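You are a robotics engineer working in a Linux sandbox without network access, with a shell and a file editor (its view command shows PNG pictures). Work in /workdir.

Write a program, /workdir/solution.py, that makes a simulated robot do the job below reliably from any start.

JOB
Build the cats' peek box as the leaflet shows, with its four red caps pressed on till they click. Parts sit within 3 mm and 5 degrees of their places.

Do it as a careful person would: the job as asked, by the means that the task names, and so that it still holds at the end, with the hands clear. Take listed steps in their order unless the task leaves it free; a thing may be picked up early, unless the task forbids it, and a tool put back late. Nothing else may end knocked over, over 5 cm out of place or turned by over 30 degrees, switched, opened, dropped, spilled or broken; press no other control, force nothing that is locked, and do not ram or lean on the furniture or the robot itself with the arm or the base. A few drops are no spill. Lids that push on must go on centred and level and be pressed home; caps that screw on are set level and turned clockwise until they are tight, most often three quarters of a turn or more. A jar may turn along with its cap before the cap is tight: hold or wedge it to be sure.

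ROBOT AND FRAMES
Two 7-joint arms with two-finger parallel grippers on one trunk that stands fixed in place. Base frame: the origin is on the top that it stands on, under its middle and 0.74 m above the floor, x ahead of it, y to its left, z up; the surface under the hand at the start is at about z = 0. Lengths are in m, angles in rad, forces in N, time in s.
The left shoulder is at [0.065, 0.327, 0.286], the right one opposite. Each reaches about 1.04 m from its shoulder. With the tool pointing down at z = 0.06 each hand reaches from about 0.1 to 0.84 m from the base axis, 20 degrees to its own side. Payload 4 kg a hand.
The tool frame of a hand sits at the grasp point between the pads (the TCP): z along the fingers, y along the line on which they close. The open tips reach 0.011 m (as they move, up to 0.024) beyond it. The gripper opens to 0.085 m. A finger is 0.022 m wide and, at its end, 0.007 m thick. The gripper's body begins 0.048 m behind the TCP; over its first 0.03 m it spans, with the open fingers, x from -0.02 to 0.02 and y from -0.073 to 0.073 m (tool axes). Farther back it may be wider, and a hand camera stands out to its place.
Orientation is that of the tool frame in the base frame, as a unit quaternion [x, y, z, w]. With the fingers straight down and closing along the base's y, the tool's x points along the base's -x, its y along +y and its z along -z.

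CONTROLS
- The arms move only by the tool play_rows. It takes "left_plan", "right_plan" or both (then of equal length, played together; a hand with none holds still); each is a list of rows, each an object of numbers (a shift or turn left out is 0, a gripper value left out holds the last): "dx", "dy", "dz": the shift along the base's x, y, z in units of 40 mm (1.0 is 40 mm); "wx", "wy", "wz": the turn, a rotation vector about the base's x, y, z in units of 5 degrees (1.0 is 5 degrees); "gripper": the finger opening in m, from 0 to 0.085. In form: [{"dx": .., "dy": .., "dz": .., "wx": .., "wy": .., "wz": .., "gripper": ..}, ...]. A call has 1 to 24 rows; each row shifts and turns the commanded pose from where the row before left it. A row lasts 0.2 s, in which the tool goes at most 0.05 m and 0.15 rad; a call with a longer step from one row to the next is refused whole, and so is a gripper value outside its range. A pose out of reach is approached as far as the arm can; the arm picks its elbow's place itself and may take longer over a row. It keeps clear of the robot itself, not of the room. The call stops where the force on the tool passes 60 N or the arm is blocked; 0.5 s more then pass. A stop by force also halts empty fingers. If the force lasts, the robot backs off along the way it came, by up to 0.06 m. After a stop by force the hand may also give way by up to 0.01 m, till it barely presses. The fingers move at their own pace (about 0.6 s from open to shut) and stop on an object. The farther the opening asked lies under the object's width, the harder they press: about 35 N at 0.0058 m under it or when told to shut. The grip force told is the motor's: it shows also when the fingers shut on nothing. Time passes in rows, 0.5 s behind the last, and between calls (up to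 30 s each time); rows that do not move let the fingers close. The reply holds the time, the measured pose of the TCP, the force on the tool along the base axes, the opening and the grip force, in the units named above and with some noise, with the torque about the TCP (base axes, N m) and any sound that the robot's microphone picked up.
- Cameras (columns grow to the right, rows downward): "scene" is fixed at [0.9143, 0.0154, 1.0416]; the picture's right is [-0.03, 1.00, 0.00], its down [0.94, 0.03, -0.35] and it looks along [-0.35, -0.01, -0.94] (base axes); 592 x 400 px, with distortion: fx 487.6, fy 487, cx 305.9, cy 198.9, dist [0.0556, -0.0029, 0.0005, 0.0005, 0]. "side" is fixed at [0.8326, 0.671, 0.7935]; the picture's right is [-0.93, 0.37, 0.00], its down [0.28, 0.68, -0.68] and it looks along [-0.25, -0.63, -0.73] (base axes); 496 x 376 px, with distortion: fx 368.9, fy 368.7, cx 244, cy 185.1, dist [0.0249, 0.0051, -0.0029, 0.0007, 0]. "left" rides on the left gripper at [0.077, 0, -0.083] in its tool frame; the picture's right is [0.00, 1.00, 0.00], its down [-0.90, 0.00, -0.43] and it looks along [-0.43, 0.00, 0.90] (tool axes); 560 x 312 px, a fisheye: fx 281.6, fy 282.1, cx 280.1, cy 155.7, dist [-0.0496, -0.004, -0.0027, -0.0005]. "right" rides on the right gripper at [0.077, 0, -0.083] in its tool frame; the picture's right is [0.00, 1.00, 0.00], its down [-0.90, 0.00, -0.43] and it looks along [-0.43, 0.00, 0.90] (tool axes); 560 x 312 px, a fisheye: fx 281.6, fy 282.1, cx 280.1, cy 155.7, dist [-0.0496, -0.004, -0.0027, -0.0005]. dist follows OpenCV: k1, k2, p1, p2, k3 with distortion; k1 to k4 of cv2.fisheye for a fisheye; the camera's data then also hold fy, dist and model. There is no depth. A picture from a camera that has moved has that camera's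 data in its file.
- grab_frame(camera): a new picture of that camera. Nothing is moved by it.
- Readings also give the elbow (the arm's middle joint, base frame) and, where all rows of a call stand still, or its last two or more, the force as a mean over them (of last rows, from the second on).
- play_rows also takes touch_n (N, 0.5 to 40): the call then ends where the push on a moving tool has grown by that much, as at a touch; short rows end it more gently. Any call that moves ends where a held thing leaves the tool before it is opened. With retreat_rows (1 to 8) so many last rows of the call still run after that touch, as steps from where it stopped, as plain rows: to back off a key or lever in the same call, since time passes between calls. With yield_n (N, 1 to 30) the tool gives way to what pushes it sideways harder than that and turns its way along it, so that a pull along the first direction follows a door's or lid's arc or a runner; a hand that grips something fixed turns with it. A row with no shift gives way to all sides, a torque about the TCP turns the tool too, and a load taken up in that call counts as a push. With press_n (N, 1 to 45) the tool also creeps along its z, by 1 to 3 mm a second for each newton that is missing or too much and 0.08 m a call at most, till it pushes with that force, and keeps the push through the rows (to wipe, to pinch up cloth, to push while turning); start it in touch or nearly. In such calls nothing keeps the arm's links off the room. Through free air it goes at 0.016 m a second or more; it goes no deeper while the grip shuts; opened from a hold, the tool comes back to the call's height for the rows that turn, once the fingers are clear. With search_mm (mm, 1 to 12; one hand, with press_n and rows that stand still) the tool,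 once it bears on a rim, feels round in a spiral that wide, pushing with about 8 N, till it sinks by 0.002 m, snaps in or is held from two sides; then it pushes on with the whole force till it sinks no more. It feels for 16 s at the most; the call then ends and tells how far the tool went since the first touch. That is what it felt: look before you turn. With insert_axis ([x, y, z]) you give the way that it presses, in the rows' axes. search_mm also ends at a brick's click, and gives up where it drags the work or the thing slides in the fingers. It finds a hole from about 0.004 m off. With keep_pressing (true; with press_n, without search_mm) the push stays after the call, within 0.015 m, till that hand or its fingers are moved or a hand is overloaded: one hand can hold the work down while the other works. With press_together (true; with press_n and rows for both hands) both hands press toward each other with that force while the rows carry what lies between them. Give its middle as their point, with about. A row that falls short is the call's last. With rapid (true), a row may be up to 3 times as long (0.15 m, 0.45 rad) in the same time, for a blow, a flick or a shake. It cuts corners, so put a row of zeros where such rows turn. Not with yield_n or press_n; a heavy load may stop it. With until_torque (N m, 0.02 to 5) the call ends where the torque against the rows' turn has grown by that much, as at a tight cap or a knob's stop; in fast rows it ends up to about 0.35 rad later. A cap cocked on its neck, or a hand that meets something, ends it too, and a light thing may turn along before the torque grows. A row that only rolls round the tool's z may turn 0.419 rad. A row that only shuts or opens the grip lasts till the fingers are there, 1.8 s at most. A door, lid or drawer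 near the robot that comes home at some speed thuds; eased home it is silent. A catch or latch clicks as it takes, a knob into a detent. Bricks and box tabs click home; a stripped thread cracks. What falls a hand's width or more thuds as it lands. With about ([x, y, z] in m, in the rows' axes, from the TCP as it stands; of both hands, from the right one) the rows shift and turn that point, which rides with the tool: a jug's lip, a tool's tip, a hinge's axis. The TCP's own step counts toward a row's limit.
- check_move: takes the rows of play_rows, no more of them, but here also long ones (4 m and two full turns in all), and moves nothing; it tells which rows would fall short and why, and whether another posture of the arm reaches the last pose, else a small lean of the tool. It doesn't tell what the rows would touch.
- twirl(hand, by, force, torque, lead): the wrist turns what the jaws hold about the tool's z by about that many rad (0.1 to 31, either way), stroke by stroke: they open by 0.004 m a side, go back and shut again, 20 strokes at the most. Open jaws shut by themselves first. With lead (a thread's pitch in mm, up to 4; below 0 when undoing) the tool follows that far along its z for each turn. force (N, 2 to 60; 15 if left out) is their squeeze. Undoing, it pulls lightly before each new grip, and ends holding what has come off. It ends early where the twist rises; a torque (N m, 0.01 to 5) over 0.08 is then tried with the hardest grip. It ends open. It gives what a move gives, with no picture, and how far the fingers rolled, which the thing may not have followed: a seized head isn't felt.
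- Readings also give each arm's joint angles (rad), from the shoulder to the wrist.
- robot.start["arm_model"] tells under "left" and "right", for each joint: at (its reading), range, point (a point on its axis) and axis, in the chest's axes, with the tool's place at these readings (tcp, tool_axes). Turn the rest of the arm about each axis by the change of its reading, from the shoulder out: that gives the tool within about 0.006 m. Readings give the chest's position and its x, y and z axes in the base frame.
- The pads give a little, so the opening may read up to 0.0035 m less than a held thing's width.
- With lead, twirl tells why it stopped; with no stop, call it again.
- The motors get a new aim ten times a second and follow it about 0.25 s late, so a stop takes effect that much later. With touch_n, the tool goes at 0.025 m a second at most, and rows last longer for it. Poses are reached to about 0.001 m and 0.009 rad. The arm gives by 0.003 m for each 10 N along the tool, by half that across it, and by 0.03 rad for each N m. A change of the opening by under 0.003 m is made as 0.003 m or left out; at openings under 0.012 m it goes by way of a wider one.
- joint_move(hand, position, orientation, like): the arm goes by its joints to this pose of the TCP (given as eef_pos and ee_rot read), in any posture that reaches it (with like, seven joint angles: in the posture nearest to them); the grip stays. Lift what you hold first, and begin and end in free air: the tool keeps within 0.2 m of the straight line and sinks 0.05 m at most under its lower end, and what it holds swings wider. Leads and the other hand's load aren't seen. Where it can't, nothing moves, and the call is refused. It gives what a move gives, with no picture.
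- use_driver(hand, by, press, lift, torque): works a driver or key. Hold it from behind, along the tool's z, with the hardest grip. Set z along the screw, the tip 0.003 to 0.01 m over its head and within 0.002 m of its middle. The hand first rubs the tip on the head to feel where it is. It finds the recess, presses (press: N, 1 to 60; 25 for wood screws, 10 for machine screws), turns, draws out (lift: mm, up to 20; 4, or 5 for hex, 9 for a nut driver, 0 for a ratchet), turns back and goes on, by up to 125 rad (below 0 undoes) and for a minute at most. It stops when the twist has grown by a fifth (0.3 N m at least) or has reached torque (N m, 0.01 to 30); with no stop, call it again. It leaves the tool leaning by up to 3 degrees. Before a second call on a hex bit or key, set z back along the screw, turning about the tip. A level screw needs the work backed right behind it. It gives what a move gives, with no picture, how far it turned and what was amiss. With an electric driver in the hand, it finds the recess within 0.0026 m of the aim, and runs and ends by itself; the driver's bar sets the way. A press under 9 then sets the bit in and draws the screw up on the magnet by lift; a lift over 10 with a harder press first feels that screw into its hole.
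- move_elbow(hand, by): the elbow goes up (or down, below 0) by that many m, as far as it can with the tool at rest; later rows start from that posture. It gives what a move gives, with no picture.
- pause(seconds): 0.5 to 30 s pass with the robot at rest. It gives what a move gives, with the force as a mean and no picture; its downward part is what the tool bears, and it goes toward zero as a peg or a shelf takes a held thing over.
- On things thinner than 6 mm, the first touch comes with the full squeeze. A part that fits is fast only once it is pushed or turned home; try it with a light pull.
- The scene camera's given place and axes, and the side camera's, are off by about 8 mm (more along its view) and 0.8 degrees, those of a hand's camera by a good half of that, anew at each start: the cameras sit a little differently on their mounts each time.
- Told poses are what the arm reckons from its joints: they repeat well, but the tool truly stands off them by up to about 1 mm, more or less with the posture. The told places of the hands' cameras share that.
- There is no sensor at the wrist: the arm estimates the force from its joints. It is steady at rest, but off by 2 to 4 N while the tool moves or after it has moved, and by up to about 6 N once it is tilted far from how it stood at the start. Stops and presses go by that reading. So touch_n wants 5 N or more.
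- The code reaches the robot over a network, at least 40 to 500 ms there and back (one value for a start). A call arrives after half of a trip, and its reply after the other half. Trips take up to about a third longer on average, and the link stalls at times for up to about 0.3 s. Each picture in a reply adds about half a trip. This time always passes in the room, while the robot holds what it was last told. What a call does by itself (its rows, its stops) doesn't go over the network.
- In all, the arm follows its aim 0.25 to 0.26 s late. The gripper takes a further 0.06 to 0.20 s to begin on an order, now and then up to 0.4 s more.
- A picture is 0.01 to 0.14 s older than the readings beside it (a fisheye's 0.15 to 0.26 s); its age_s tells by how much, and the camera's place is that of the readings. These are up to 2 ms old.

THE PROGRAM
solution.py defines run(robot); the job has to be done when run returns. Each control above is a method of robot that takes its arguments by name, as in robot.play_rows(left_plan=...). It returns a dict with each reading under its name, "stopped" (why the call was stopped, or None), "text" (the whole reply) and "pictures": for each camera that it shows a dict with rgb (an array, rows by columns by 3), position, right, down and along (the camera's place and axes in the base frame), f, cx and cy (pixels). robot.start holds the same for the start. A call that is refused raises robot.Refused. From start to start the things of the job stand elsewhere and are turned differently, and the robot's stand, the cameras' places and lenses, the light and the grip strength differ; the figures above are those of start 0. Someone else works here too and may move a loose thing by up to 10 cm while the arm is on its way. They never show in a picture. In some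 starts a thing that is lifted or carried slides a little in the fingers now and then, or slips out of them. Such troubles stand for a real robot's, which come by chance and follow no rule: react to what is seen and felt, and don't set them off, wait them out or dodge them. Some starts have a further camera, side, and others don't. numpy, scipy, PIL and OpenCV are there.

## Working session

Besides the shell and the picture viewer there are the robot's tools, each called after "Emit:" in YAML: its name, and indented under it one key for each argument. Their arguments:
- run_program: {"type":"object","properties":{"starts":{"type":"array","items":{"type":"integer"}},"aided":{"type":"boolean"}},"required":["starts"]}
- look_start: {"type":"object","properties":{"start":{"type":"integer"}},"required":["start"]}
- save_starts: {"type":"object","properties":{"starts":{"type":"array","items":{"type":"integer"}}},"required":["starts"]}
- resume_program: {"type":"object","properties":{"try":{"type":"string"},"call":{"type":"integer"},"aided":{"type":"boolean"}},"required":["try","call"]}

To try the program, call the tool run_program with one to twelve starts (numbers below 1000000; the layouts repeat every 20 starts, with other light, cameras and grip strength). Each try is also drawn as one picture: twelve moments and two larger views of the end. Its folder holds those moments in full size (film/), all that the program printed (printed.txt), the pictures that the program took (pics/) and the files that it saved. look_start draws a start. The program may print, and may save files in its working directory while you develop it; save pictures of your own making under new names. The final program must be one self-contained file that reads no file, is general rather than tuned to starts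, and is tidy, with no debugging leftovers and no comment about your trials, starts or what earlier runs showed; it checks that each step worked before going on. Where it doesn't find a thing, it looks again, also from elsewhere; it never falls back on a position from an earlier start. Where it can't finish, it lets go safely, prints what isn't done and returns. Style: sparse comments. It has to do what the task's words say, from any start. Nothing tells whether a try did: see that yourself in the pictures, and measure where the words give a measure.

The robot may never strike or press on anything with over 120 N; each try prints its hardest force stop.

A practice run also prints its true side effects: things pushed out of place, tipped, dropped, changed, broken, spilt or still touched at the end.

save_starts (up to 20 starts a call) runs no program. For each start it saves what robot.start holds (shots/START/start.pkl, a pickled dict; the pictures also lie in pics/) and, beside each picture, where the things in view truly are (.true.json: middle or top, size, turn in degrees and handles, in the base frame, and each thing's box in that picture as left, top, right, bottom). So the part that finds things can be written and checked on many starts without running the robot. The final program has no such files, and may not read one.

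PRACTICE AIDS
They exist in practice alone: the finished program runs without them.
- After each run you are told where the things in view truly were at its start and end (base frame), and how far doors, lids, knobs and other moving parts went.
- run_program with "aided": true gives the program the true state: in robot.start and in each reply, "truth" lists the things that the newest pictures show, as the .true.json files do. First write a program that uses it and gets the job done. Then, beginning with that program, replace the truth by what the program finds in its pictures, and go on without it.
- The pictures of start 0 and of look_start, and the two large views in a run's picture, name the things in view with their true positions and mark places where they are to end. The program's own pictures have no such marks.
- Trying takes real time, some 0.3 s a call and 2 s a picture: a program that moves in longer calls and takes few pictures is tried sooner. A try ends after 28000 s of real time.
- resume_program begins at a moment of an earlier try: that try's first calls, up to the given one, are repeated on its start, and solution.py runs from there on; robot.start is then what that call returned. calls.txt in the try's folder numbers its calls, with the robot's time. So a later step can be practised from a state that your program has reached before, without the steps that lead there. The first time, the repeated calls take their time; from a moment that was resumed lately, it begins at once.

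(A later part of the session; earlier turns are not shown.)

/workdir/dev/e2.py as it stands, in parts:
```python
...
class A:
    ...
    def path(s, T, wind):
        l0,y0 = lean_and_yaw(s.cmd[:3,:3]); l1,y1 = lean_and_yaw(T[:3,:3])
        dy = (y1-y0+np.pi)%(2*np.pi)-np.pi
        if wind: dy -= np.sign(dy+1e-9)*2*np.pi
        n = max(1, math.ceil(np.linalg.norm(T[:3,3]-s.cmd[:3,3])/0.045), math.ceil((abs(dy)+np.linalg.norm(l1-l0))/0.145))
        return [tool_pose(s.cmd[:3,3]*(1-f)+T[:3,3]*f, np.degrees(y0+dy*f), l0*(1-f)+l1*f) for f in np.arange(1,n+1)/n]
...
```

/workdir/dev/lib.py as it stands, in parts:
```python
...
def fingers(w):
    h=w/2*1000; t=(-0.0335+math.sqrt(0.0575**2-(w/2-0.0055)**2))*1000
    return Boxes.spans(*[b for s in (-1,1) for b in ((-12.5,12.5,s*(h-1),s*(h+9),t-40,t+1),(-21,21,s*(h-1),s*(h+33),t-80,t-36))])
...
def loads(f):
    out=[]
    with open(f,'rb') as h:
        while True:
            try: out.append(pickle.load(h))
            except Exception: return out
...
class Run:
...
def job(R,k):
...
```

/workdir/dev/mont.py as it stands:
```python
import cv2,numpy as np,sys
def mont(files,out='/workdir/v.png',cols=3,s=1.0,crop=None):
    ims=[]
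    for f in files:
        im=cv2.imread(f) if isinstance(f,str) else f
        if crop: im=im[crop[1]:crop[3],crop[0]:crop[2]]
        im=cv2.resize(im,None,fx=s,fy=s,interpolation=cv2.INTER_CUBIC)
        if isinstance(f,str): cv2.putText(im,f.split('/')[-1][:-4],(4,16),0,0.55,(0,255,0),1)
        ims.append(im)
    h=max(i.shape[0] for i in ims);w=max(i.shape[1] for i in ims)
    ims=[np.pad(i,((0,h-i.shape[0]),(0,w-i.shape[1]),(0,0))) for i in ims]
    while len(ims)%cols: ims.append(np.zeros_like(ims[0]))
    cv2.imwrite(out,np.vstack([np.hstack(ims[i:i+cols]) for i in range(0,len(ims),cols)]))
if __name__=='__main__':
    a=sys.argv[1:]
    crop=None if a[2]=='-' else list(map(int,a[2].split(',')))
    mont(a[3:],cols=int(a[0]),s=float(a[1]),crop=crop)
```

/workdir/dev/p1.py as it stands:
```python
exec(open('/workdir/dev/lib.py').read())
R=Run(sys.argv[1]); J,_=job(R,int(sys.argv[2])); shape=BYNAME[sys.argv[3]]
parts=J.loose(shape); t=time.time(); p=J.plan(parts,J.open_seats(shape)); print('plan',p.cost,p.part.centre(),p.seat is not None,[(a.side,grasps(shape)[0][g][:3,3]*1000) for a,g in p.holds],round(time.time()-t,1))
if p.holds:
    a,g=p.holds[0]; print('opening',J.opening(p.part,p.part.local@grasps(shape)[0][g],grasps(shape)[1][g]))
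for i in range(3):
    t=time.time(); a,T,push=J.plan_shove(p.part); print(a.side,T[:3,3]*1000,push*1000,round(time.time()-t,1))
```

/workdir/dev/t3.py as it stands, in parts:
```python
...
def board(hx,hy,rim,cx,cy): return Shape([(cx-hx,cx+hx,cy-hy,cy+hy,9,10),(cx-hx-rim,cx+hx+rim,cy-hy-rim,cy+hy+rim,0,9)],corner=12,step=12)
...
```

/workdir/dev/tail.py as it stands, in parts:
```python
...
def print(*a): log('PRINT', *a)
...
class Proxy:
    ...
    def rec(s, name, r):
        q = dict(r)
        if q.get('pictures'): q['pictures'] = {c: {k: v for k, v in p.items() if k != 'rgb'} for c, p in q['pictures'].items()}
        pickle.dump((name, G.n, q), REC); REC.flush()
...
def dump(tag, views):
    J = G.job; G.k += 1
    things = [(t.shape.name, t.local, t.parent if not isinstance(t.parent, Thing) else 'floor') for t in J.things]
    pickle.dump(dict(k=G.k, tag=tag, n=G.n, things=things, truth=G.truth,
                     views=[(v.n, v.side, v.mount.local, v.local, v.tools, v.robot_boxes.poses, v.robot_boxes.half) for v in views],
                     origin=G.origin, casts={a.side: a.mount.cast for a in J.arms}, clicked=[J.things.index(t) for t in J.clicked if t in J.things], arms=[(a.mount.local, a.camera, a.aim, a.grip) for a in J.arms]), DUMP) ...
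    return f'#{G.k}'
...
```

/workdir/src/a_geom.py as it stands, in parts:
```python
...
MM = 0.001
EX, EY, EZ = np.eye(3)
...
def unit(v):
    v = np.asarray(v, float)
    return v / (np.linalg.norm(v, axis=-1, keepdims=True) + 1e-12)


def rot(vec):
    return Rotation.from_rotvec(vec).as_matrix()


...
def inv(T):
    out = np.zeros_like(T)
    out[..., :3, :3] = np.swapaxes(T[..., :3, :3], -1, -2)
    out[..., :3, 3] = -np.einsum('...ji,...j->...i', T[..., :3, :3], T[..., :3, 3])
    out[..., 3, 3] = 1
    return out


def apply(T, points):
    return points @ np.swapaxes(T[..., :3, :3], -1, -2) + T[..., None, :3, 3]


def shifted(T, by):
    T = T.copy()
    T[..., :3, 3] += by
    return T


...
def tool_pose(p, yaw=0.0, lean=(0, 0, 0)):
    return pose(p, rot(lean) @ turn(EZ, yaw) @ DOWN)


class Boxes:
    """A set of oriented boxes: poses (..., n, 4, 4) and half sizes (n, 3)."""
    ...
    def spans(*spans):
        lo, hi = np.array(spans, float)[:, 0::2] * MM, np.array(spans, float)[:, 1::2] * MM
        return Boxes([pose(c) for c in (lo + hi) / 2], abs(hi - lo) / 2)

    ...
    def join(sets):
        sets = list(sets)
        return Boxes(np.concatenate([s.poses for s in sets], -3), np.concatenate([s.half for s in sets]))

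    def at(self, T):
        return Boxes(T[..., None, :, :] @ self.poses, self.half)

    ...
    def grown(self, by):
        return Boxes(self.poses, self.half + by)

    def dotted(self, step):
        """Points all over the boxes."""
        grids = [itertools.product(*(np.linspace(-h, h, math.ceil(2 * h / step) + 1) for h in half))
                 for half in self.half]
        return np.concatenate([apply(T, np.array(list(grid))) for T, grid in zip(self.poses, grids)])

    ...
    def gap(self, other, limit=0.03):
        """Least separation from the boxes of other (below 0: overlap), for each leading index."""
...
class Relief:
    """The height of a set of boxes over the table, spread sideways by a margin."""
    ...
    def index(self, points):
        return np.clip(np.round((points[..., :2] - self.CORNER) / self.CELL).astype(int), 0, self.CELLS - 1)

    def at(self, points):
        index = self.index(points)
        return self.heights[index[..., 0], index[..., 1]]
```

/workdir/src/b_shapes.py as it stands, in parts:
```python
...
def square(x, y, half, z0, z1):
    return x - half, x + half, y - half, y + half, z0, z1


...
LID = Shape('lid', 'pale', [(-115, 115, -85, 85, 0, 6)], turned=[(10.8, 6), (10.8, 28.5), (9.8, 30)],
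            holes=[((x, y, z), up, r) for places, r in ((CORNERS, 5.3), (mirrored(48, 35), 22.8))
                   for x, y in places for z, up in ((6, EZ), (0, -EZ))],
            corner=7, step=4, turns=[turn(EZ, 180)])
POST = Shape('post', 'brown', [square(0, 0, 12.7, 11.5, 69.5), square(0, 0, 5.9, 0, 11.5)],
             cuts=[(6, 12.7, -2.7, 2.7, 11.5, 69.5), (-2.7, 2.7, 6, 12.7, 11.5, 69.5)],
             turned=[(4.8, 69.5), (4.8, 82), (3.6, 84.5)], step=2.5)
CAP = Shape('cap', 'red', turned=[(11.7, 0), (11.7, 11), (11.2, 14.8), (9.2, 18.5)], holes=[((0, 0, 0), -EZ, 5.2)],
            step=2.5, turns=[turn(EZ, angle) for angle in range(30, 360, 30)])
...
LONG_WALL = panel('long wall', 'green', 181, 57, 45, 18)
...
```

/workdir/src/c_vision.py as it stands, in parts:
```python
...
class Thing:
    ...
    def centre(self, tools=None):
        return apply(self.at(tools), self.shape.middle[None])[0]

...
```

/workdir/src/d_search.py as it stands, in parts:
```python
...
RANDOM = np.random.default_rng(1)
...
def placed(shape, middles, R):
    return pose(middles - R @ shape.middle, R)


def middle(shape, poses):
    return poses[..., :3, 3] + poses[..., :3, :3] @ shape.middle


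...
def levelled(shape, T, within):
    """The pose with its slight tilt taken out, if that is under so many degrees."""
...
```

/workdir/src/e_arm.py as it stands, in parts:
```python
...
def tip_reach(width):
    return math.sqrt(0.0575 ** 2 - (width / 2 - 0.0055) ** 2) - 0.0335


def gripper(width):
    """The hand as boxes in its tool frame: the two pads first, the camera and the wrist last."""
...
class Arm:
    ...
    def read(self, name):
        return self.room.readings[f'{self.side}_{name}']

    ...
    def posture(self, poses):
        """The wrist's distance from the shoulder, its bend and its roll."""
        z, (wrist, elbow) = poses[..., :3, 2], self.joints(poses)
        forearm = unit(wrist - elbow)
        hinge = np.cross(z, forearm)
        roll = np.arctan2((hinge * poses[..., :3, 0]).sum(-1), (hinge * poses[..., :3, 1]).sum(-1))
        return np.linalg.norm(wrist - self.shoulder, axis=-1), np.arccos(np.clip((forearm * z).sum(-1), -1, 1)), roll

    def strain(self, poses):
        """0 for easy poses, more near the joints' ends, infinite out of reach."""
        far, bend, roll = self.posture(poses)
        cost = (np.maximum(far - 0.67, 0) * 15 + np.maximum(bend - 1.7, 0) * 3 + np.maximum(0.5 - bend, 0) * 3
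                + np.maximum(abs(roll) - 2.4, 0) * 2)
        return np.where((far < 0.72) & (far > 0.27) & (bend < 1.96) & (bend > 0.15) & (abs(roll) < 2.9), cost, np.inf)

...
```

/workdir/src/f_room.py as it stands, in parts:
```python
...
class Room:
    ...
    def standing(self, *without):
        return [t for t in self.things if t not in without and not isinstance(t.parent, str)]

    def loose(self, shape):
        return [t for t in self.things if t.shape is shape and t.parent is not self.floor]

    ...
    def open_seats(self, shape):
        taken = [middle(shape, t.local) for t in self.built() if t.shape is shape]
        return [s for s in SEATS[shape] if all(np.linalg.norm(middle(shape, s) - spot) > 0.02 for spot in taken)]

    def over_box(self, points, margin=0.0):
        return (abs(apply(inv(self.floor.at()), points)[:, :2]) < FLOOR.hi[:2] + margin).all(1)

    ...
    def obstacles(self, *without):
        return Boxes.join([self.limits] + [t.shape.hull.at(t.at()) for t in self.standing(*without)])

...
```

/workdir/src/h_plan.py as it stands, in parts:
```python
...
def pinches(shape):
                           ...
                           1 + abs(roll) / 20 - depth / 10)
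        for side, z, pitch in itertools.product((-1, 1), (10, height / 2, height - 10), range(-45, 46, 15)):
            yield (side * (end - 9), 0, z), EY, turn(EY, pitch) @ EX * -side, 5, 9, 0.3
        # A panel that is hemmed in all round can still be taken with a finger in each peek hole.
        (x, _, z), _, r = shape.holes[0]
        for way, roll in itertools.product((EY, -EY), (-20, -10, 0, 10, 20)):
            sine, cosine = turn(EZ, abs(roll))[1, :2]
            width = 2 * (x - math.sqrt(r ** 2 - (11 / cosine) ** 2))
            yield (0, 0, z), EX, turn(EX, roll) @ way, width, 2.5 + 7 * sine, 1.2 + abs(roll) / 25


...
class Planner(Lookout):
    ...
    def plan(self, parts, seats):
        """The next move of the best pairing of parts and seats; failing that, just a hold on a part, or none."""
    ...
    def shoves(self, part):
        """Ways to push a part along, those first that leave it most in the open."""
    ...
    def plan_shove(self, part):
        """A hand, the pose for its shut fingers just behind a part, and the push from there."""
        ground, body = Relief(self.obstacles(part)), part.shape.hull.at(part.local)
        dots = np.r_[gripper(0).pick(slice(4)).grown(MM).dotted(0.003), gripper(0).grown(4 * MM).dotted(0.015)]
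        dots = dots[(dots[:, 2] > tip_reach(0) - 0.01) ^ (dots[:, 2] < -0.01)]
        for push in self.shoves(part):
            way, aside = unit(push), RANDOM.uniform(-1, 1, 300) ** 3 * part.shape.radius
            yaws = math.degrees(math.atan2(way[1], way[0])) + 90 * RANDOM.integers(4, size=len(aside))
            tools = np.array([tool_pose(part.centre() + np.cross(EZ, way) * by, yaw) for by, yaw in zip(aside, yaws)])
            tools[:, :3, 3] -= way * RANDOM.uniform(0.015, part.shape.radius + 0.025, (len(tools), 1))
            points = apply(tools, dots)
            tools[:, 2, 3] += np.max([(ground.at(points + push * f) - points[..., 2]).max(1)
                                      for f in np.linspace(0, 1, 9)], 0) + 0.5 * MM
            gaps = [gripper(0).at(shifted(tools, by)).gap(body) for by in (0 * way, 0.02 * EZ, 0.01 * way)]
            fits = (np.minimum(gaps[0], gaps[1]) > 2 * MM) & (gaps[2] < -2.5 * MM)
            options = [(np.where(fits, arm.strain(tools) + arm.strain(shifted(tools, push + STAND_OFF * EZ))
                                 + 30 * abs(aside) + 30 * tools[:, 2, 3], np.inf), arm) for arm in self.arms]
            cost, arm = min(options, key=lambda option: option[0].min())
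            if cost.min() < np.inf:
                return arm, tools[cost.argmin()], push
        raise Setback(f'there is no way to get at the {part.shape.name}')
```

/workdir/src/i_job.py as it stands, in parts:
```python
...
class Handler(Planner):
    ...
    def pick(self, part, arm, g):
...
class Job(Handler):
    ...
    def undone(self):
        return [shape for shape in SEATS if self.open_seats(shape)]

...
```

```bash
cd /workdir && awk -F'[][ ]' '$2>=315 && $2<=450' runs/025_start290/log.txt | cut -c1-220 | head -50; python3 -c "
from PIL import Image
import glob
f=sorted(glob.glob('runs/025_start290/film/*')); print(f)
"
```

```text
[316 562] register 0.78 [ 0.3  0.2 -0.3 -0.1]
[316 562] sits post True [ 0.2 -0.2  0.3 -0.1 -0.3 -0.2] misfit 0.5 [  0.73 170.88] lead 12 true[-0.7  0.3  0.4] yaw180.0 tilt0 #59
[316 562] == add long wall #60
[326 584] inspect long wall True +2 0.86 311 [455 355  10] z[0. 0. 1.] yaw90 true[ 0.2  0.1 -0.7] yaw90.0 tilt0 #61
[326 584] inspect long wall True +0 0.85 249 [405 355  67] z[-0. -0. -1.] yaw90 true[-0.   0.  -0.5] yaw90.0 tilt0 #62
[326 584] PLAN long wall 0.05 [405 355  67] z[-0. -0. -1.] yaw90 seat [ 0. 67. 73.] left [30  0 -6] z[0. 0. 1.] yaw0 lean 0 0 cpu 1.0 #63
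[331 592] take left err [-0.68  0.13  0.41  0.19  0.15 -0.2 ] true[ 0.   0.6 -0.5] yaw90.0 tilt0
[332 594]    width 0.0047 32.8 [0.7, 0.0, 0.0]
[335 599]     play_rows stopped in row 18 (left hand): the held thing left the tool
[335 599] PRINT Setback: lost a long wall
[335 599] == review  #64
[348 619] register 0.78 [-0.1  0.3  0.2  0. ]
[348 619] sits post True [ 0.   0.1  0.1 -0.1  0.  -0. ] misfit 0.2 [  0.77 424.63] lead 22 true[-0.6 -0.3  0.2] yaw-90.0 tilt0 #65
[348 619] sits post True [ 0.3  0.3  0.   0.1 -0.2 -0.4] misfit 0.5 [  0.7  318.16] lead 14 true[-0.2 -0.3  0.1] yaw0.0 tilt0 #66
[348 619] sits post True [-0.1  0.1  0.2 -0.  -0.   0.2] misfit 0.3 [  0.75 401.81] lead 29 true[-0.2 -0.1  0.1] yaw90.0 tilt0 #67
[348 619] sits post True [-0.1  0.1  0.1  0.1  0.1  0.1] misfit 0.2 [  0.73 424.58] lead 29 true[-0.6 -0.1  0.3] yaw180.0 tilt0 #68
[348 619] sits short divider True [ 0.1 -0.   0.1 -0.  -0.   0. ] misfit 0.2 [  0.78 359.49] lead 7 true[ 0.6 -0.2  0.4] yaw180.0 tilt0 #69
[348 619] sits long divider True [ 0.2 -0.2 -0.  -0.1 -0.2  0.1] misfit 0.4 [  0.84 594.37] lead 3 true[-0.4 -0.2 -0.6] yaw-90.0 tilt0 #70
[348 619] == hunt long wall #71
[363 648] cand long wall [((0.87), [379, 99, 13]), ((0.87), [379, 99, 13])] #72
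[363 648] inspect long wall True +0 0.87 463 [350  99  12] z[1.   0.01 0.03] yaw90 true[0.3 0.7 0.4] yaw90.0 tilt90 #73
[363 648] == add long wall #74
[370 666] inspect long wall True +2 0.87 320 [455 355  10] z[-0.  0.  1.] yaw90 true[-0.1  0.1 -0.8] yaw90.0 tilt0 #75
[378 681] inspect long wall True +2 0.8 380 [350  99  13] z[1. 0. 0.] yaw90 true[0.1 0.6 0.3] yaw90.0 tilt90 #76
[378 681] PLAN long wall 0.05 [455 355  10] z[-0.  0.  1.] yaw90 seat [  0. -67.  16.] left [-30   0  63] z[ 0.  0. -1.] yaw180 lean 0 0 cpu 0.7 #77
[384 695] take left err [-0.52  0.24 -0.06 -0.13 -0.14 -0.32] true[ 0.3 -0.5 -0.8] yaw90.0 tilt0
[385 696]    width 0.0047 32.2 [-0.4, -0.5, 2.2]
[396 718] gauge [0.78 0.69 0.82] inhand [ 0.4  0.2  0.2  0.  -0.  -0. ] floor [-0.2 -0.2  0.1  0.1] obs [-0.3  0.1 -0.2] err [ 0.5  0.8 90.8  0.  -0.2 -0.3] #78
[397 721]       lower 82.0 [0. 0.] [ 0.7 -0.7 81.3  0.  -0.2 -0.3] [-0.7, 2.7, -0.5]
[399 721] gauge [0.78 0.72 0.82] inhand [ 0.1  0.2 -0.1  0.1  0.1 -0. ] floor [ 0.2  0.1  0.7 -0. ] obs [-0.2  0.7 -0.3] err [ 0.4 -0.5 80.8 -0.1 -0.2 -0.3] #79
[400 724]       lower 79.0 [0. 0.] [-0.7  0.4 79.4  0.1  0.3  0.1] [1.6, 2.4, 0.0]
[401 725]       lower 75.5 [0. 0.] [ 0.2 -0.4 76.1 -0.2 -0.2  0.1] [-0.5, 1.7, 0.8]
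[402 727]       lower 66.0 [0. 0.] [ 0.5  0.8 65.6  0.   0.2 -0.4] [1.6, 0.6, 1.1]
[404 727] gauge [0.77 0.71 0.82] inhand [0.7 0.2 0.1 0.  0.2 0. ] floor [-0.2 -0.2 -0.5 -0. ] obs [-0.3  0.2 -0.3] err [ 0.7  0.3 66.  -0.1  0.3 -0.4] #80
[404 727] THREAD long wall 73 tries 1
[405 730]       lower 64.0 [0. 0.] [-0.3 -0.4 64.   0.  -0.4  0.2] [1.4, 1.1, 0.0]
[406 731]       lower 60.5 [0. 0.] [ 0.3 -0.5 60.1  0.2  0.1  0.2] [0.8, 1.1, 0.0]
[407 733]       lower 51.0 [0. 0.] [-0.3 -0.3 51.5 -0.3  0.3  0.2] [0.1, 0.5, -0.4]
[409 733] gauge [0.79 0.72 0.82] inhand [0.3 0.1 0.2 0.  0.  0. ] floor [ 0.   0.2 -0.2  0. ] obs [-0.1 -0.1 -0.2] err [-0.2 -0.2 51.5 -0.1  0.3  0.1] #81
[410 736]       lower 37.0 [0. 0.] [ 0.1  0.1 36.4 -0.2 -0.1 -0.4] [0.9, -0.4, -0.1]
[412 736] gauge [0.76 0.7  0.81] inhand [-0.   0.1  0.2  0.1  0.   0. ] floor [-0.   0.1 -0.1 -0. ] obs [-0.1 -0.1 -0.2] err [ 0.1  0.3 36.4 -0.2 -0.2 -0.4] #82
[413 739]       lower 23.0 [0. 0.] [ 0.   0.2 23.4  0.4  0.1  0.1] [0.0, 0.2, -0.5]
[415 739] gauge [0.81 0.67 0.81] inhand [ 0.2  0.2  0.4 -0.   0.2  0. ] floor [-0.  -0.3  0.1  0. ] obs [-0.1 -0.1 -0.3] err [-0.1  0.2 23.1  0.4  0.3  0. ] #83
[416 742]       lower 9.0 [0. 0.] [ 0.2  0.4  8.2 -0.1 -0.1  0.1] [-0.1, 1.4, 0.3]
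[418 742] gauge [0.8  0.67 0.82] inhand [ 0.7  0.2  0.  -0.   0.2  0. ] floor [ 0.2  0.1 -0.  -0. ] obs [0.3 0.5 0.1] err [-0.  -0.2  8.6 -0.  -0.1  0.1] #84
[418 742] THREAD long wall 58 tries 1
[419 746]       lower -1.8 [0. 0.] [ 0.2 -1.   0.3 -0.1 -0.4  0.1] [0.3, -1.3, 2.5]
[421 746] gauge [0.75 0.67 0.81] inhand [ 0.8  0.1 -0.2  0.  -0.1  0.1] floor [ 0.1 -0.1  0.2 -0.1] obs [-0.2  0.  -0.1] err [ 0.1 -0.8  0.3 -0.  -0.3  0.2] #85
[425 750] register 0.83 [-0.1  0.6 -0.1  0.1]
[425 750] sits long wall True [ 0.3 -0.6  0.3 -0.  -0.5  0.1] misfit 0.8 [  0.82 204.02] lead 186 true[-0.4 -0.6 -0.7] yaw90.0 tilt0 #86
['runs/025_start290/film/00_0s.png', 'runs/025_start290/film/01_30s.png', 'runs/025_start290/film/02_85s.png', 'runs/025_start290/film/03_131s.png', 'runs/025_start290/film/04_221s.png', 'runs/025_start290/film/05_311s.png', 'runs/025_start290/film/06_481s.png', 'runs/025_start290/film/07_664s.png', 'runs/025_start290/film/08_830s.png', 'runs/025_start290/film/09_972s.png', 'runs/025_start290/film/10_1211s.png', 'runs/025_start290/film/11_1414s.png']
```

View /workdir/runs/025_start290/film.png

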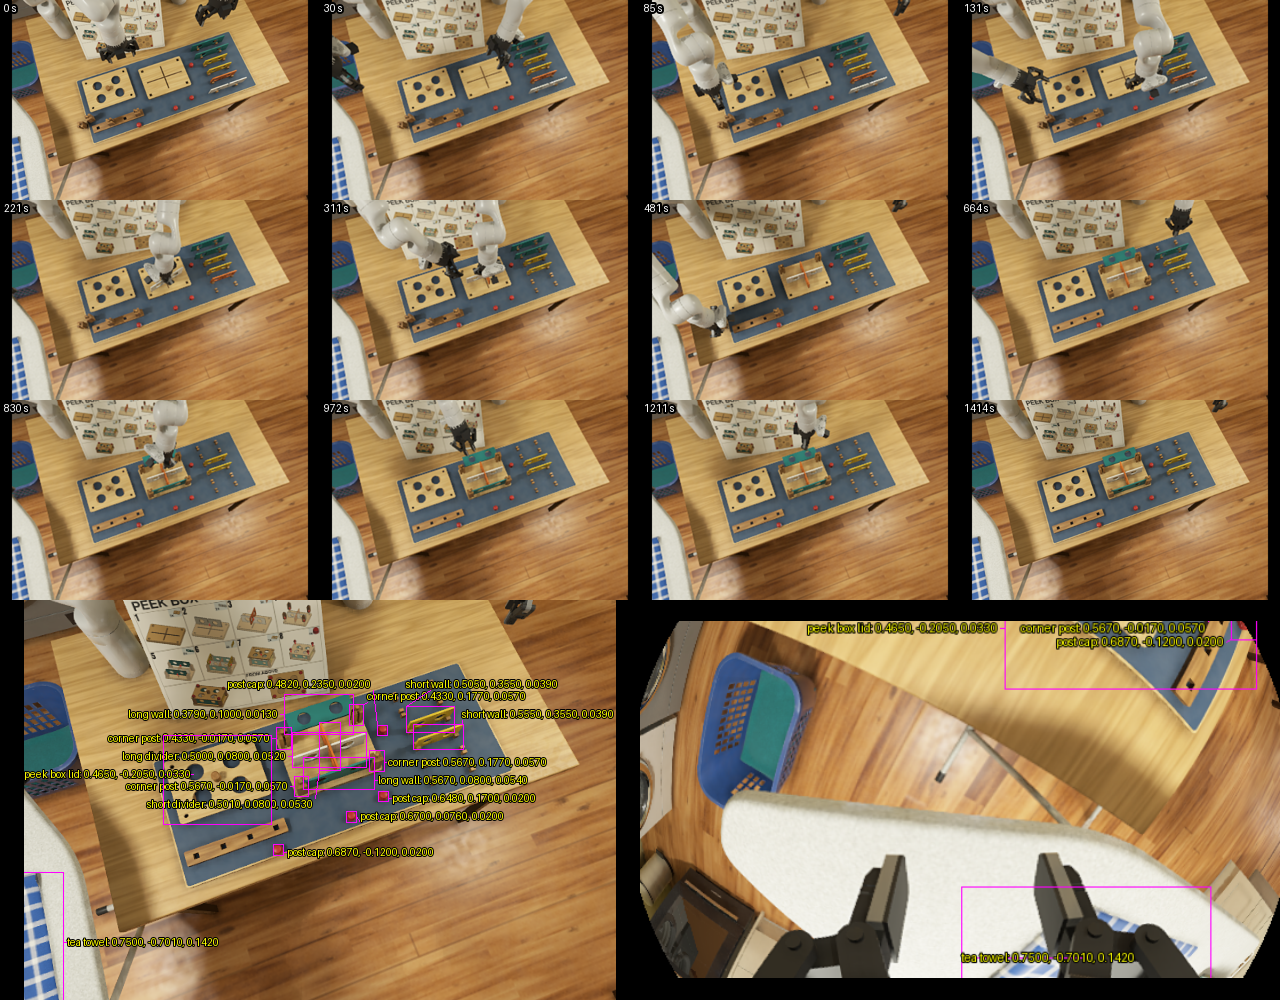

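```bash
cd /workdir && grep -nE "PLAN|add long" runs/025_start290/log.txt | sed -n '11,15p' | cut -c1-200; cat > /tmp/q.py <<'E'
exec(open('/workdir/dev/lib.py').read())
R=Run('025_start290'); k=[k for k,d in R.D.items() if d['tag']=='plan' and d['n']>=425][0]; J,_=job(R,k); print(k)
part=J.loose(LONG_WALL)[0]; print(part.local, J.board.local[:3,3], J.floor.local[:3,3])
ground, body = Relief(J.obstacles(part)), part.shape.hull.at(part.local)
for x in np.arange(0.33,0.42,0.005): print(round(x,3), ground.at(np.array([x,0.1,0]))*1000, end=' | ')
print()
print(np.array(J.shoves(part)[:8])*1000)
for a in J.arms:
  for y in (0,0.2):
    print(a.side,y,[ (round(float(a.strain(tool_pose((0.379,y,0.035),yaw))),2), np.array(a.posture(tool_pose((0.379,y,0.035),yaw)))) for yaw in (0,180)])
for d in sorted(glob.glob('/workdir/runs/02[025]*')):
    r=loads(d+'/rec.pkl')
    for nm,n,q in r:
        t=[x for x in q.get('truth') or [] if 'leaflet' in x['name']]
        if t: print(d[-3:],{k:v for k,v in t[0].items() if k in('centre','size','yaw','tilt')}); break
E
python3 /tmp/q.py
```

```text
161:[378 681] PLAN long wall 0.05 [455 355  10] z[-0.  0.  1.] yaw90 seat [  0. -67.  16.] left [-30   0  63] z[ 0.  0. -1.] yaw180 lean 0 0 cpu 0.7 #77
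187:[425 750] == add long wall #87
188:[425 750] PLAN long wall NO SEAT inf [350  99  13] z[1. 0. 0.] yaw90 true[0.1 0.6 0.3] yaw90.0 tilt90 #88
199:[441 791] == add long wall #97
201:[448 805] PLAN long wall NO SEAT inf [350  99  13] z[1. 0. 0.] yaw90 true[0.2 0.7 0.4] yaw90.0 tilt90 #99
88
[[-0.   -0.    1.    0.35]
 [ 1.   -0.    0.    0.1 ]
 [ 0.    1.    0.    0.01]
 [ 0.    0.    0.    1.  ]] [ 0.53  0.08 -0.  ] [0.5  0.08 0.01]
0.33 27.801598 | 0.335 23.517155 | 0.34 14.948266 | 0.345 6.3793774 | 0.35 2.0949337 | 0.355 0.0 | 0.36 0.0 | 0.365 9.933791 | 0.37 9.932817 | 0.375 9.931844 | 0.38 9.931357 | 0.385 9.930384 | 0.39 9.92941 | 0.395 9.928923 | 0.4 9.927949 | 0.405 9.926975 | 0.41 9.926489 | 0.415 26.211838 | 
[[ -0.   -70.     0.  ]
 [  0.    50.     0.  ]
 [  8.68  49.24   0.  ]
 [  6.95 -39.39   0.  ]
 [ -3.47  19.7    0.  ]
 [-10.   -17.32   0.  ]
 [ -3.47 -19.7    0.  ]
 [  6.84 -18.79   0.  ]]
left 0 [(0.0, array([0.46, 0.61, 2.34])), (0.0, array([ 0.46,  0.61, -0.8 ]))]
left 0.2 [(1.1, array([0.35, 0.37, 2.75])), (0.39, array([ 0.35,  0.37, -0.39]))]
right 0 [(0.0, array([ 0.46,  0.61, -2.34])), (0.0, array([0.46, 0.61, 0.8 ]))]
right 0.2 [(0.0, array([ 0.62,  1.  , -2.11])), (0.0, array([0.62, 1.  , 1.03]))]
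264 {'centre': [0.238, 0.021, 0.133], 'size': [0.42, 0.193, 0.265], 'yaw': 87.0, 'tilt': 0}
266 {'centre': [0.207, 0.052, 0.133], 'size': [0.42, 0.193, 0.265], 'yaw': 95.0, 'tilt': 0}
268 {'centre': [0.203, 0.008, 0.133], 'size': [0.42, 0.193, 0.265], 'yaw': 85.0, 'tilt': 0}
269 {'centre': [0.206, 0.064, 0.133], 'size': [0.42, 0.193, 0.265], 'yaw': 88.0, 'tilt': 0}
270 {'centre': [0.199, -0.046, 0.133], 'size': [0.42, 0.193, 0.265], 'yaw': 81.0, 'tilt': 0}
272 {'centre': [0.178, 0.044, 0.133], 'size': [0.42, 0.193, 0.265], 'yaw': 86.0, 'tilt': 0}
274 {'centre': [0.222, 0.024, 0.133], 'size': [0.42, 0.193, 0.265], 'yaw': 84.0, 'tilt': 0}
276 {'centre': [0.216, 0.063, 0.133], 'size': [0.42, 0.193, 0.265], 'yaw': 92.0, 'tilt': 0}
277 {'centre': [0.178, 0.038, 0.133], 'size': [0.42, 0.193, 0.265], 'yaw': 90.0, 'tilt': 0}
280 {'centre': [0.178, 0.045, 0.133], 'size': [0.42, 0.193, 0.265], 'yaw': 88.0, 'tilt': 0}
281 {'centre': [0.206, 0.031, 0.133], 'size': [0.42, 0.193, 0.265], 'yaw': 84.0, 'tilt': 0}
283 {'centre': [0.227, 0.073, 0.133], 'size': [0.42, 0.193, 0.265], 'yaw': 91.0, 'tilt': 0}
285 {'centre': [0.186, 0.037, 0.133], 'size': [0.42, 0.193, 0.265], 'yaw': 84.0, 'tilt': 0}
286 {'centre': [0.207, 0.052, 0.133], 'size': [0.42, 0.193, 0.265], 'yaw': 95.0, 'tilt': 0}
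291 {'centre': [0.188, 0.043, 0.133], 'size': [0.42, 0.193, 0.265], 'yaw': 89.0, 'tilt': 0}
293 {'centre': [0.239, 0.089, 0.133], 'size': [0.42, 0.193, 0.265], 'yaw': 89.0, 'tilt': 0}
295 {'centre': [0.165, 0.032, 0.133], 'size': [0.42, 0.193, 0.265], 'yaw': 89.0, 'tilt': 0}
298 {'centre': [0.204, 0.036, 0.133], 'size': [0.42, 0.193, 0.265], 'yaw': 96.0, 'tilt': 0}
299 {'centre': [0.224, 0.036, 0.133], 'size': [0.42, 0.193, 0.265], 'yaw': 88.0, 'tilt': 0}
282 {'centre': [0.193, 0.049, 0.133], 'size': [0.42, 0.193, 0.265], 'yaw': 96.0, 'tilt': 0}
284 {'centre': [0.238, 0.021, 0.133], 'size': [0.42, 0.193, 0.265], 'yaw': 87.0, 'tilt': 0}
287 {'centre': [0.211, -0.018, 0.133], 'size': [0.42, 0.193, 0.265], 'yaw': 100.0, 'tilt': 0}
288 {'centre': [0.203, 0.008, 0.133], 'size': [0.42, 0.193, 0.265], 'yaw': 85.0, 'tilt': 0}
289 {'centre': [0.207, 0.063, 0.133], 'size': [0.42, 0.193, 0.265], 'yaw': 88.0, 'tilt': 0}
290 {'centre': [0.199, -0.046, 0.133], 'size': [0.42, 0.193, 0.265], 'yaw': 81.0, 'tilt': 0}
292 {'centre': [0.178, 0.044, 0.133], 'size': [0.42, 0.193, 0.265], 'yaw': 86.0, 'tilt': 0}
294 {'centre': [0.222, 0.024, 0.133], 'size': [0.42, 0.193, 0.265], 'yaw': 84.0, 'tilt': 0}
296 {'centre': [0.216, 0.063, 0.133], 'size': [0.42, 0.193, 0.265], 'yaw': 92.0, 'tilt': 0}
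297 {'centre': [0.178, 0.038, 0.133], 'size': [0.42, 0.193, 0.265], 'yaw': 90.0, 'tilt': 0}
```

```bash
cd /workdir && cat > /tmp/q.py <<'E'
exec(open('/workdir/dev/lib.py').read())
R=Run('025_start290'); J,_=job(R,88); self=J
part=J.loose(LONG_WALL)[0]; print(part.local[:3,3]*1000)
ground, body = Relief(self.obstacles(part)), part.shape.hull.at(part.local)
dots = np.r_[gripper(0).pick(slice(4)).grown(MM).dotted(0.003), gripper(0).grown(4 * MM).dotted(0.015)]
dots = dots[(dots[:, 2] > tip_reach(0) - 0.01) ^ (dots[:, 2] < -0.01)]
for yaw in (0,90,180,270):
  for y in (0.0,0.2):
    T=tool_pose((0.379,y,0),yaw); p=apply(T,dots); h=ground.at(p)-p[:,2]; i=h.argmax(); print(yaw,y,h.max()*1000,dots[i]*1000,p[i]*1000,ground.at(p[i])*1000)
E
python3 /tmp/q.py
```

```text
[350.38  99.25  12.72]
0 0.0 37.6013864566312 [15.   11.5  27.74] [364.    11.5  -27.74] 9.865034
0 0.2 37.757868206940664 [15.   11.5  27.74] [364.   211.5  -27.74] 10.021516
90 0.0 75.04283863201 [ 11.75 -52.   -24.26] [431.   -11.75  24.26] 99.30649
90 0.2 74.87465667619564 [ 23.5  -52.   -24.26] [431.   176.5   24.26] 99.138306
180 0.0 37.6013864566312 [-15.   -11.5   27.74] [364.    11.5  -27.74] 9.865034
180 0.2 37.757868206940664 [-15.   -11.5   27.74] [364.   211.5  -27.74] 10.021516
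270 0.0 75.04283863201 [-11.75  52.   -24.26] [431.   -11.75  24.26] 99.30649
270 0.2 74.87465667619564 [-23.5   52.   -24.26] [431.   176.5   24.26] 99.138306
```

```bash
cd /workdir && nproc && free -g | head -2 && python3 - <<'E'
p='src/h_plan.py'; s=open(p).read()
s=s.replace("2.5 + 7 * sine, 1.2","1.8 + 10 * sine, 1.2")
old=s[s.index("        dots = np.r_[gripper(0).pick(slice(4))"):s.index("        for push in self.shoves(part):")]
new='''        fingers, rest = gripper(0).pick(slice(4)).grown(MM).dotted(0.003), gripper(0).pick(slice(4, None)).grown(4 * MM)
        dots = np.r_[fingers[fingers[:, 2] > tip_reach(0) - 0.01], rest.dotted(0.015)]
'''
s=s.replace(old,new); open(p,'w').write(s)
E
python3 dev/p1.py 025_start290 88 'long wall'
cat > dev/mc.py <<'E'
# mc.py seed count : offline geometry test - lets a part settle somewhere between its place and its seat, and asks the planner for a way to get it back
exec(open('/workdir/dev/lib.py').read())
seed,count=int(sys.argv[1]),int(sys.argv[2]); rng=np.random.default_rng(seed)
RUNS=[os.path.basename(d) for d in sorted(glob.glob('/workdir/runs/02[25]_*'))]
def solid(J,part):
    return Boxes.join([J.limits.pick([0])]+[t.shape.core.at(t.at()) for t in J.standing(part)])
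def body(shape):
    return Boxes.spans(square(0,0,10.5,0,19)) if shape is CAP else shape.core
def settle(J,part,T,steps=150):
    S=solid(J,part); sh=part.shape; B=body(sh)
    S=S.pick(np.linalg.norm(S.poses[:,:2,3]-T[:2,3],axis=1)<0.25+np.linalg.norm(S.half,axis=1))
    while B.at(T).gap(S)<0: T=shifted(T,0.002*EZ)
    for i in range(steps):
        j=rng.normal(size=(80,6))*rng.uniform(0.05,1,(80,1))**2*0.004
        C=placed(sh,middle(sh,T)+j[:,:3],rot(j[:,3:]/sh.radius*1.5)@T[:3,:3])
        gain=middle(sh,T)[2]-middle(sh,C)[:,2]-0.12*np.linalg.norm(j[:,[0,1,5]],axis=1)
        gain[B.at(C).gap(S,0.005)<-0.0002]=-1
        if gain.max()>0: T=C[gain.argmax()]
    L=levelled(sh,T,max(1.2,0.12/sh.radius)); return T if L is None else L
def case():
    R=Run(rng.choice(RUNS)); ks=[k for k,d in R.D.items() if d['tag']=='add']; k=int(rng.choice(ks)); J,_=job(R,k)
    if any(a.held for a in J.arms) or not J.undone() or not J.loose(J.undone()[0]): return
    sh=J.undone()[0]; part=J.loose(sh)[rng.integers(len(J.loose(sh)))]; seat=J.floor.at()@J.open_seats(sh)[rng.integers(len(J.open_seats(sh)))]
    f=rng.uniform(); c=part.centre()*(1-f)+f*middle(sh,seat)+np.r_[rng.normal(size=2)*0.04,0]; c[0]=np.clip(c[0],0.37,0.71); c[2]=0.1
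    Rr=Rotation.random(1,rng).as_matrix()[0] if sh in(CAP,POST) else rot(rng.normal(size=3)*(0.15 if sh is LID else 0.5))@(part.local if f<0.5 else seat)[:3,:3]
    T=placed(sh,c,Rr)
    S=solid(J,part)
    while body(sh).at(T).gap(S)>0.003: T=shifted(T,-0.002*EZ)
    part.local=settle(J,part,T,400); return R,k,J,part
for n in range(count):
    c=case()
    if not c: continue
    R,k,J,part=c; sh=part.shape; first=part.local.copy(); trail=[]; t=time.time()
    for i in range(8):
        p=J.plan([part],J.open_seats(sh))
        if p.holds: trail.append(('ok' if p.seat is not None else 'regrasp')+f'{p.cost:.0f}'); break
        try: arm,start,push=J.plan_shove(part)
        except Setback: trail.append('DEAD'); break
        S=solid(J,part); T=part.local; moved=0
        for s in range(int(np.linalg.norm(push)/0.002)-2):
            N=shifted(T,unit(push)*0.002)
            if body(sh).at(shifted(N,0.001*EZ)).gap(S)<-0.0005: break
            T=N; moved+=2
        part.local=settle(J,part,T,200); trail.append(f'shove{moved}')
    else: trail.append('STUCK')
    rel=inv(J.floor.at())@first
    print(seed,n,os.path.basename(R.dir),k,sh.name,np.round(middle(sh,first)*1000).astype(int),'box' if J.over_box(middle(sh,first)[None])[0] else '-','z',np.round(first[:3,2],1),*trail,f'{time.time()-t:.0f}s',flush=True)
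    pickle.dump((os.path.basename(R.dir),k,J.things.index(part),first,trail),open(f'/tmp/mc/{seed}_{n}.pkl','wb'))
E
mkdir -p /tmp/mc; time OMP_NUM_THREADS=1 timeout 300 python3 dev/mc.py 0 12
```

```text
2
               total        used        free      shared  buff/cache   available
Mem:               3           0           3           0           0           3
plan 5.5521074828540895 [0.38 0.1  0.01] True [('right', array([ 0.  , 16.36, 28.5 ])), ('left', array([60.  ,  0.  , -5.92]))] 1.1
opening 0.07450438630244999
left [357.7  -4.5  35.9] [ 6.84 18.79  0.  ] 2.2
left [354.22  -1.68  35.9 ] [ 0. 60.  0.] 0.4
0 0 025_start294 105 short wall [532 216  36] - z [0.3 0.3 0.9] ok0 0s
0 1 022_start280 83 short wall [515 277  38] - z [-0.  0.  1.] ok0 0s
0 2 025_start289 82 long wall [473 153  12] - z [ 0.2  1.  -0. ] ok6 1s
0 3 022_start291 75 long wall [526 239  38] - z [ 0. -0. -1.] ok1 0s
0 4 025_start287 53 post [612  18  22] - z [-0.4  0.9 -0. ] ok5 1s
0 5 022_start291 11 long divider [618  26  23] - z [0.9 0.  0.4] ok5 1s
0 6 022_start293 139 long wall [570 155  88] box z [-0.5  0.1  0.9] ok0 0s
0 7 025_start292 100 short wall [647  27  12] - z [-0. -1.  0.] ok5 0s
0 8 022_start298 18 short divider [486 133  12] - z [-0.  1. -0.] ok6 1s
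0 9 022_start285 53 post [608 -80  22] - z [-0.1  1.   0. ] regrasp3 0s
0 10 025_start289 69 long wall [471  85  43] box z [-0.8  0.1  0.5] ok4 1s
0 11 022_start299 46 post [617 124  22] - z [-0.1 -1.   0. ] ok6 1sTraceback (most recent call last):
  File "/workdir/dev/p1.py", line 7, in <module>
    t=time.time(); a,T,push=J.plan_shove(p.part); print(a.side,T[:3,3]*1000,push*1000,round(time.time()-t,1))
                            ~~~~~~~~~~~~^^^^^^^^
  File "/workdir/src/h_plan.py", line 214, in plan_shove
    raise Setback(f'there is no way to get at the {part.shape.name}')
Setback: there is no way to get at the long wall

real	0m14.024s
user	0m13.548s
sys	0m0.472s
```

```bash
cd /workdir && cat > /tmp/q.py <<'E'
exec(open('/workdir/dev/lib.py').read())
R=Run('025_start290'); J,_=job(R,88); self=J
part=J.loose(LONG_WALL)[0]; print(part.local[:3,3]*1000)
ground, body = Relief(self.obstacles(part)), part.shape.hull.at(part.local)
fingers, rest = gripper(0).pick(slice(4)).grown(MM).dotted(0.003), gripper(0).pick(slice(4, None)).grown(4 * MM)
dots = np.r_[fingers[fingers[:, 2] > tip_reach(0) - 0.01], rest.dotted(0.015)]; print(len(dots))
for push in self.shoves(part)[:6]:
    way, aside = unit(push), RANDOM.uniform(-1, 1, 300) ** 3 * part.shape.radius
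    yaws = math.degrees(math.atan2(way[1], way[0])) + 90 * RANDOM.integers(4, size=len(aside))
    tools = np.array([tool_pose(part.centre() + np.cross(EZ, way) * by, yaw) for by, yaw in zip(aside, yaws)])
    tools[:, :3, 3] -= way * RANDOM.uniform(0.015, part.shape.radius + 0.025, (len(tools), 1))
    points = apply(tools, dots)
    tools[:, 2, 3] += np.max([(ground.at(points + push * f) - points[..., 2]).max(1) for f in np.linspace(0, 1, 9)], 0) + 0.5 * MM
    gaps = [gripper(0).at(shifted(tools, by)).gap(body) for by in (0 * way, 0.02 * EZ, 0.01 * way)]
    print(push*1000,(tools[:,2,3]<0.037).sum(), (gaps[0]>2*MM).sum(),(gaps[2]<-2.5*MM).sum(),((gaps[0]>2*MM)&(gaps[2]<0)).sum(),np.sort(gaps[2][gaps[0]>2*MM])[:5]*1000, np.sort(tools[:,2,3])[[0,10,50]]*1000)
E
python3 /tmp/q.py
```

```text
[350.38  99.25  12.72]
3144
[ -0. -70.   0.] 82 226 69 0 [0.02 0.14 1.8  1.8  1.8 ] [35.19 35.19 35.24]
[ 0. 50.  0.] 70 228 64 0 [1.66 1.67 1.67 3.58 4.34] [35.12 35.14 35.18]
[ 8.68 49.24  0.  ] 38 262 35 0 [1.66 1.67 1.67 4.31 4.31] [35.13 35.15 47.56]
[  6.95 -39.39   0.  ] 50 251 48 0 [1.8  1.8  4.31 4.31 4.31] [35.19 35.2  38.99]
[-3.47 19.7   0.  ] 35 266 32 1 [-1.3   0.74  1.64  4.31  7.36] [35.1  35.13 56.13]
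[-10.   -17.32   0.  ] 6 296 2 2 [-2.41 -1.24  1.44  1.8   3.63] [35.22 46.88 60.39]
```

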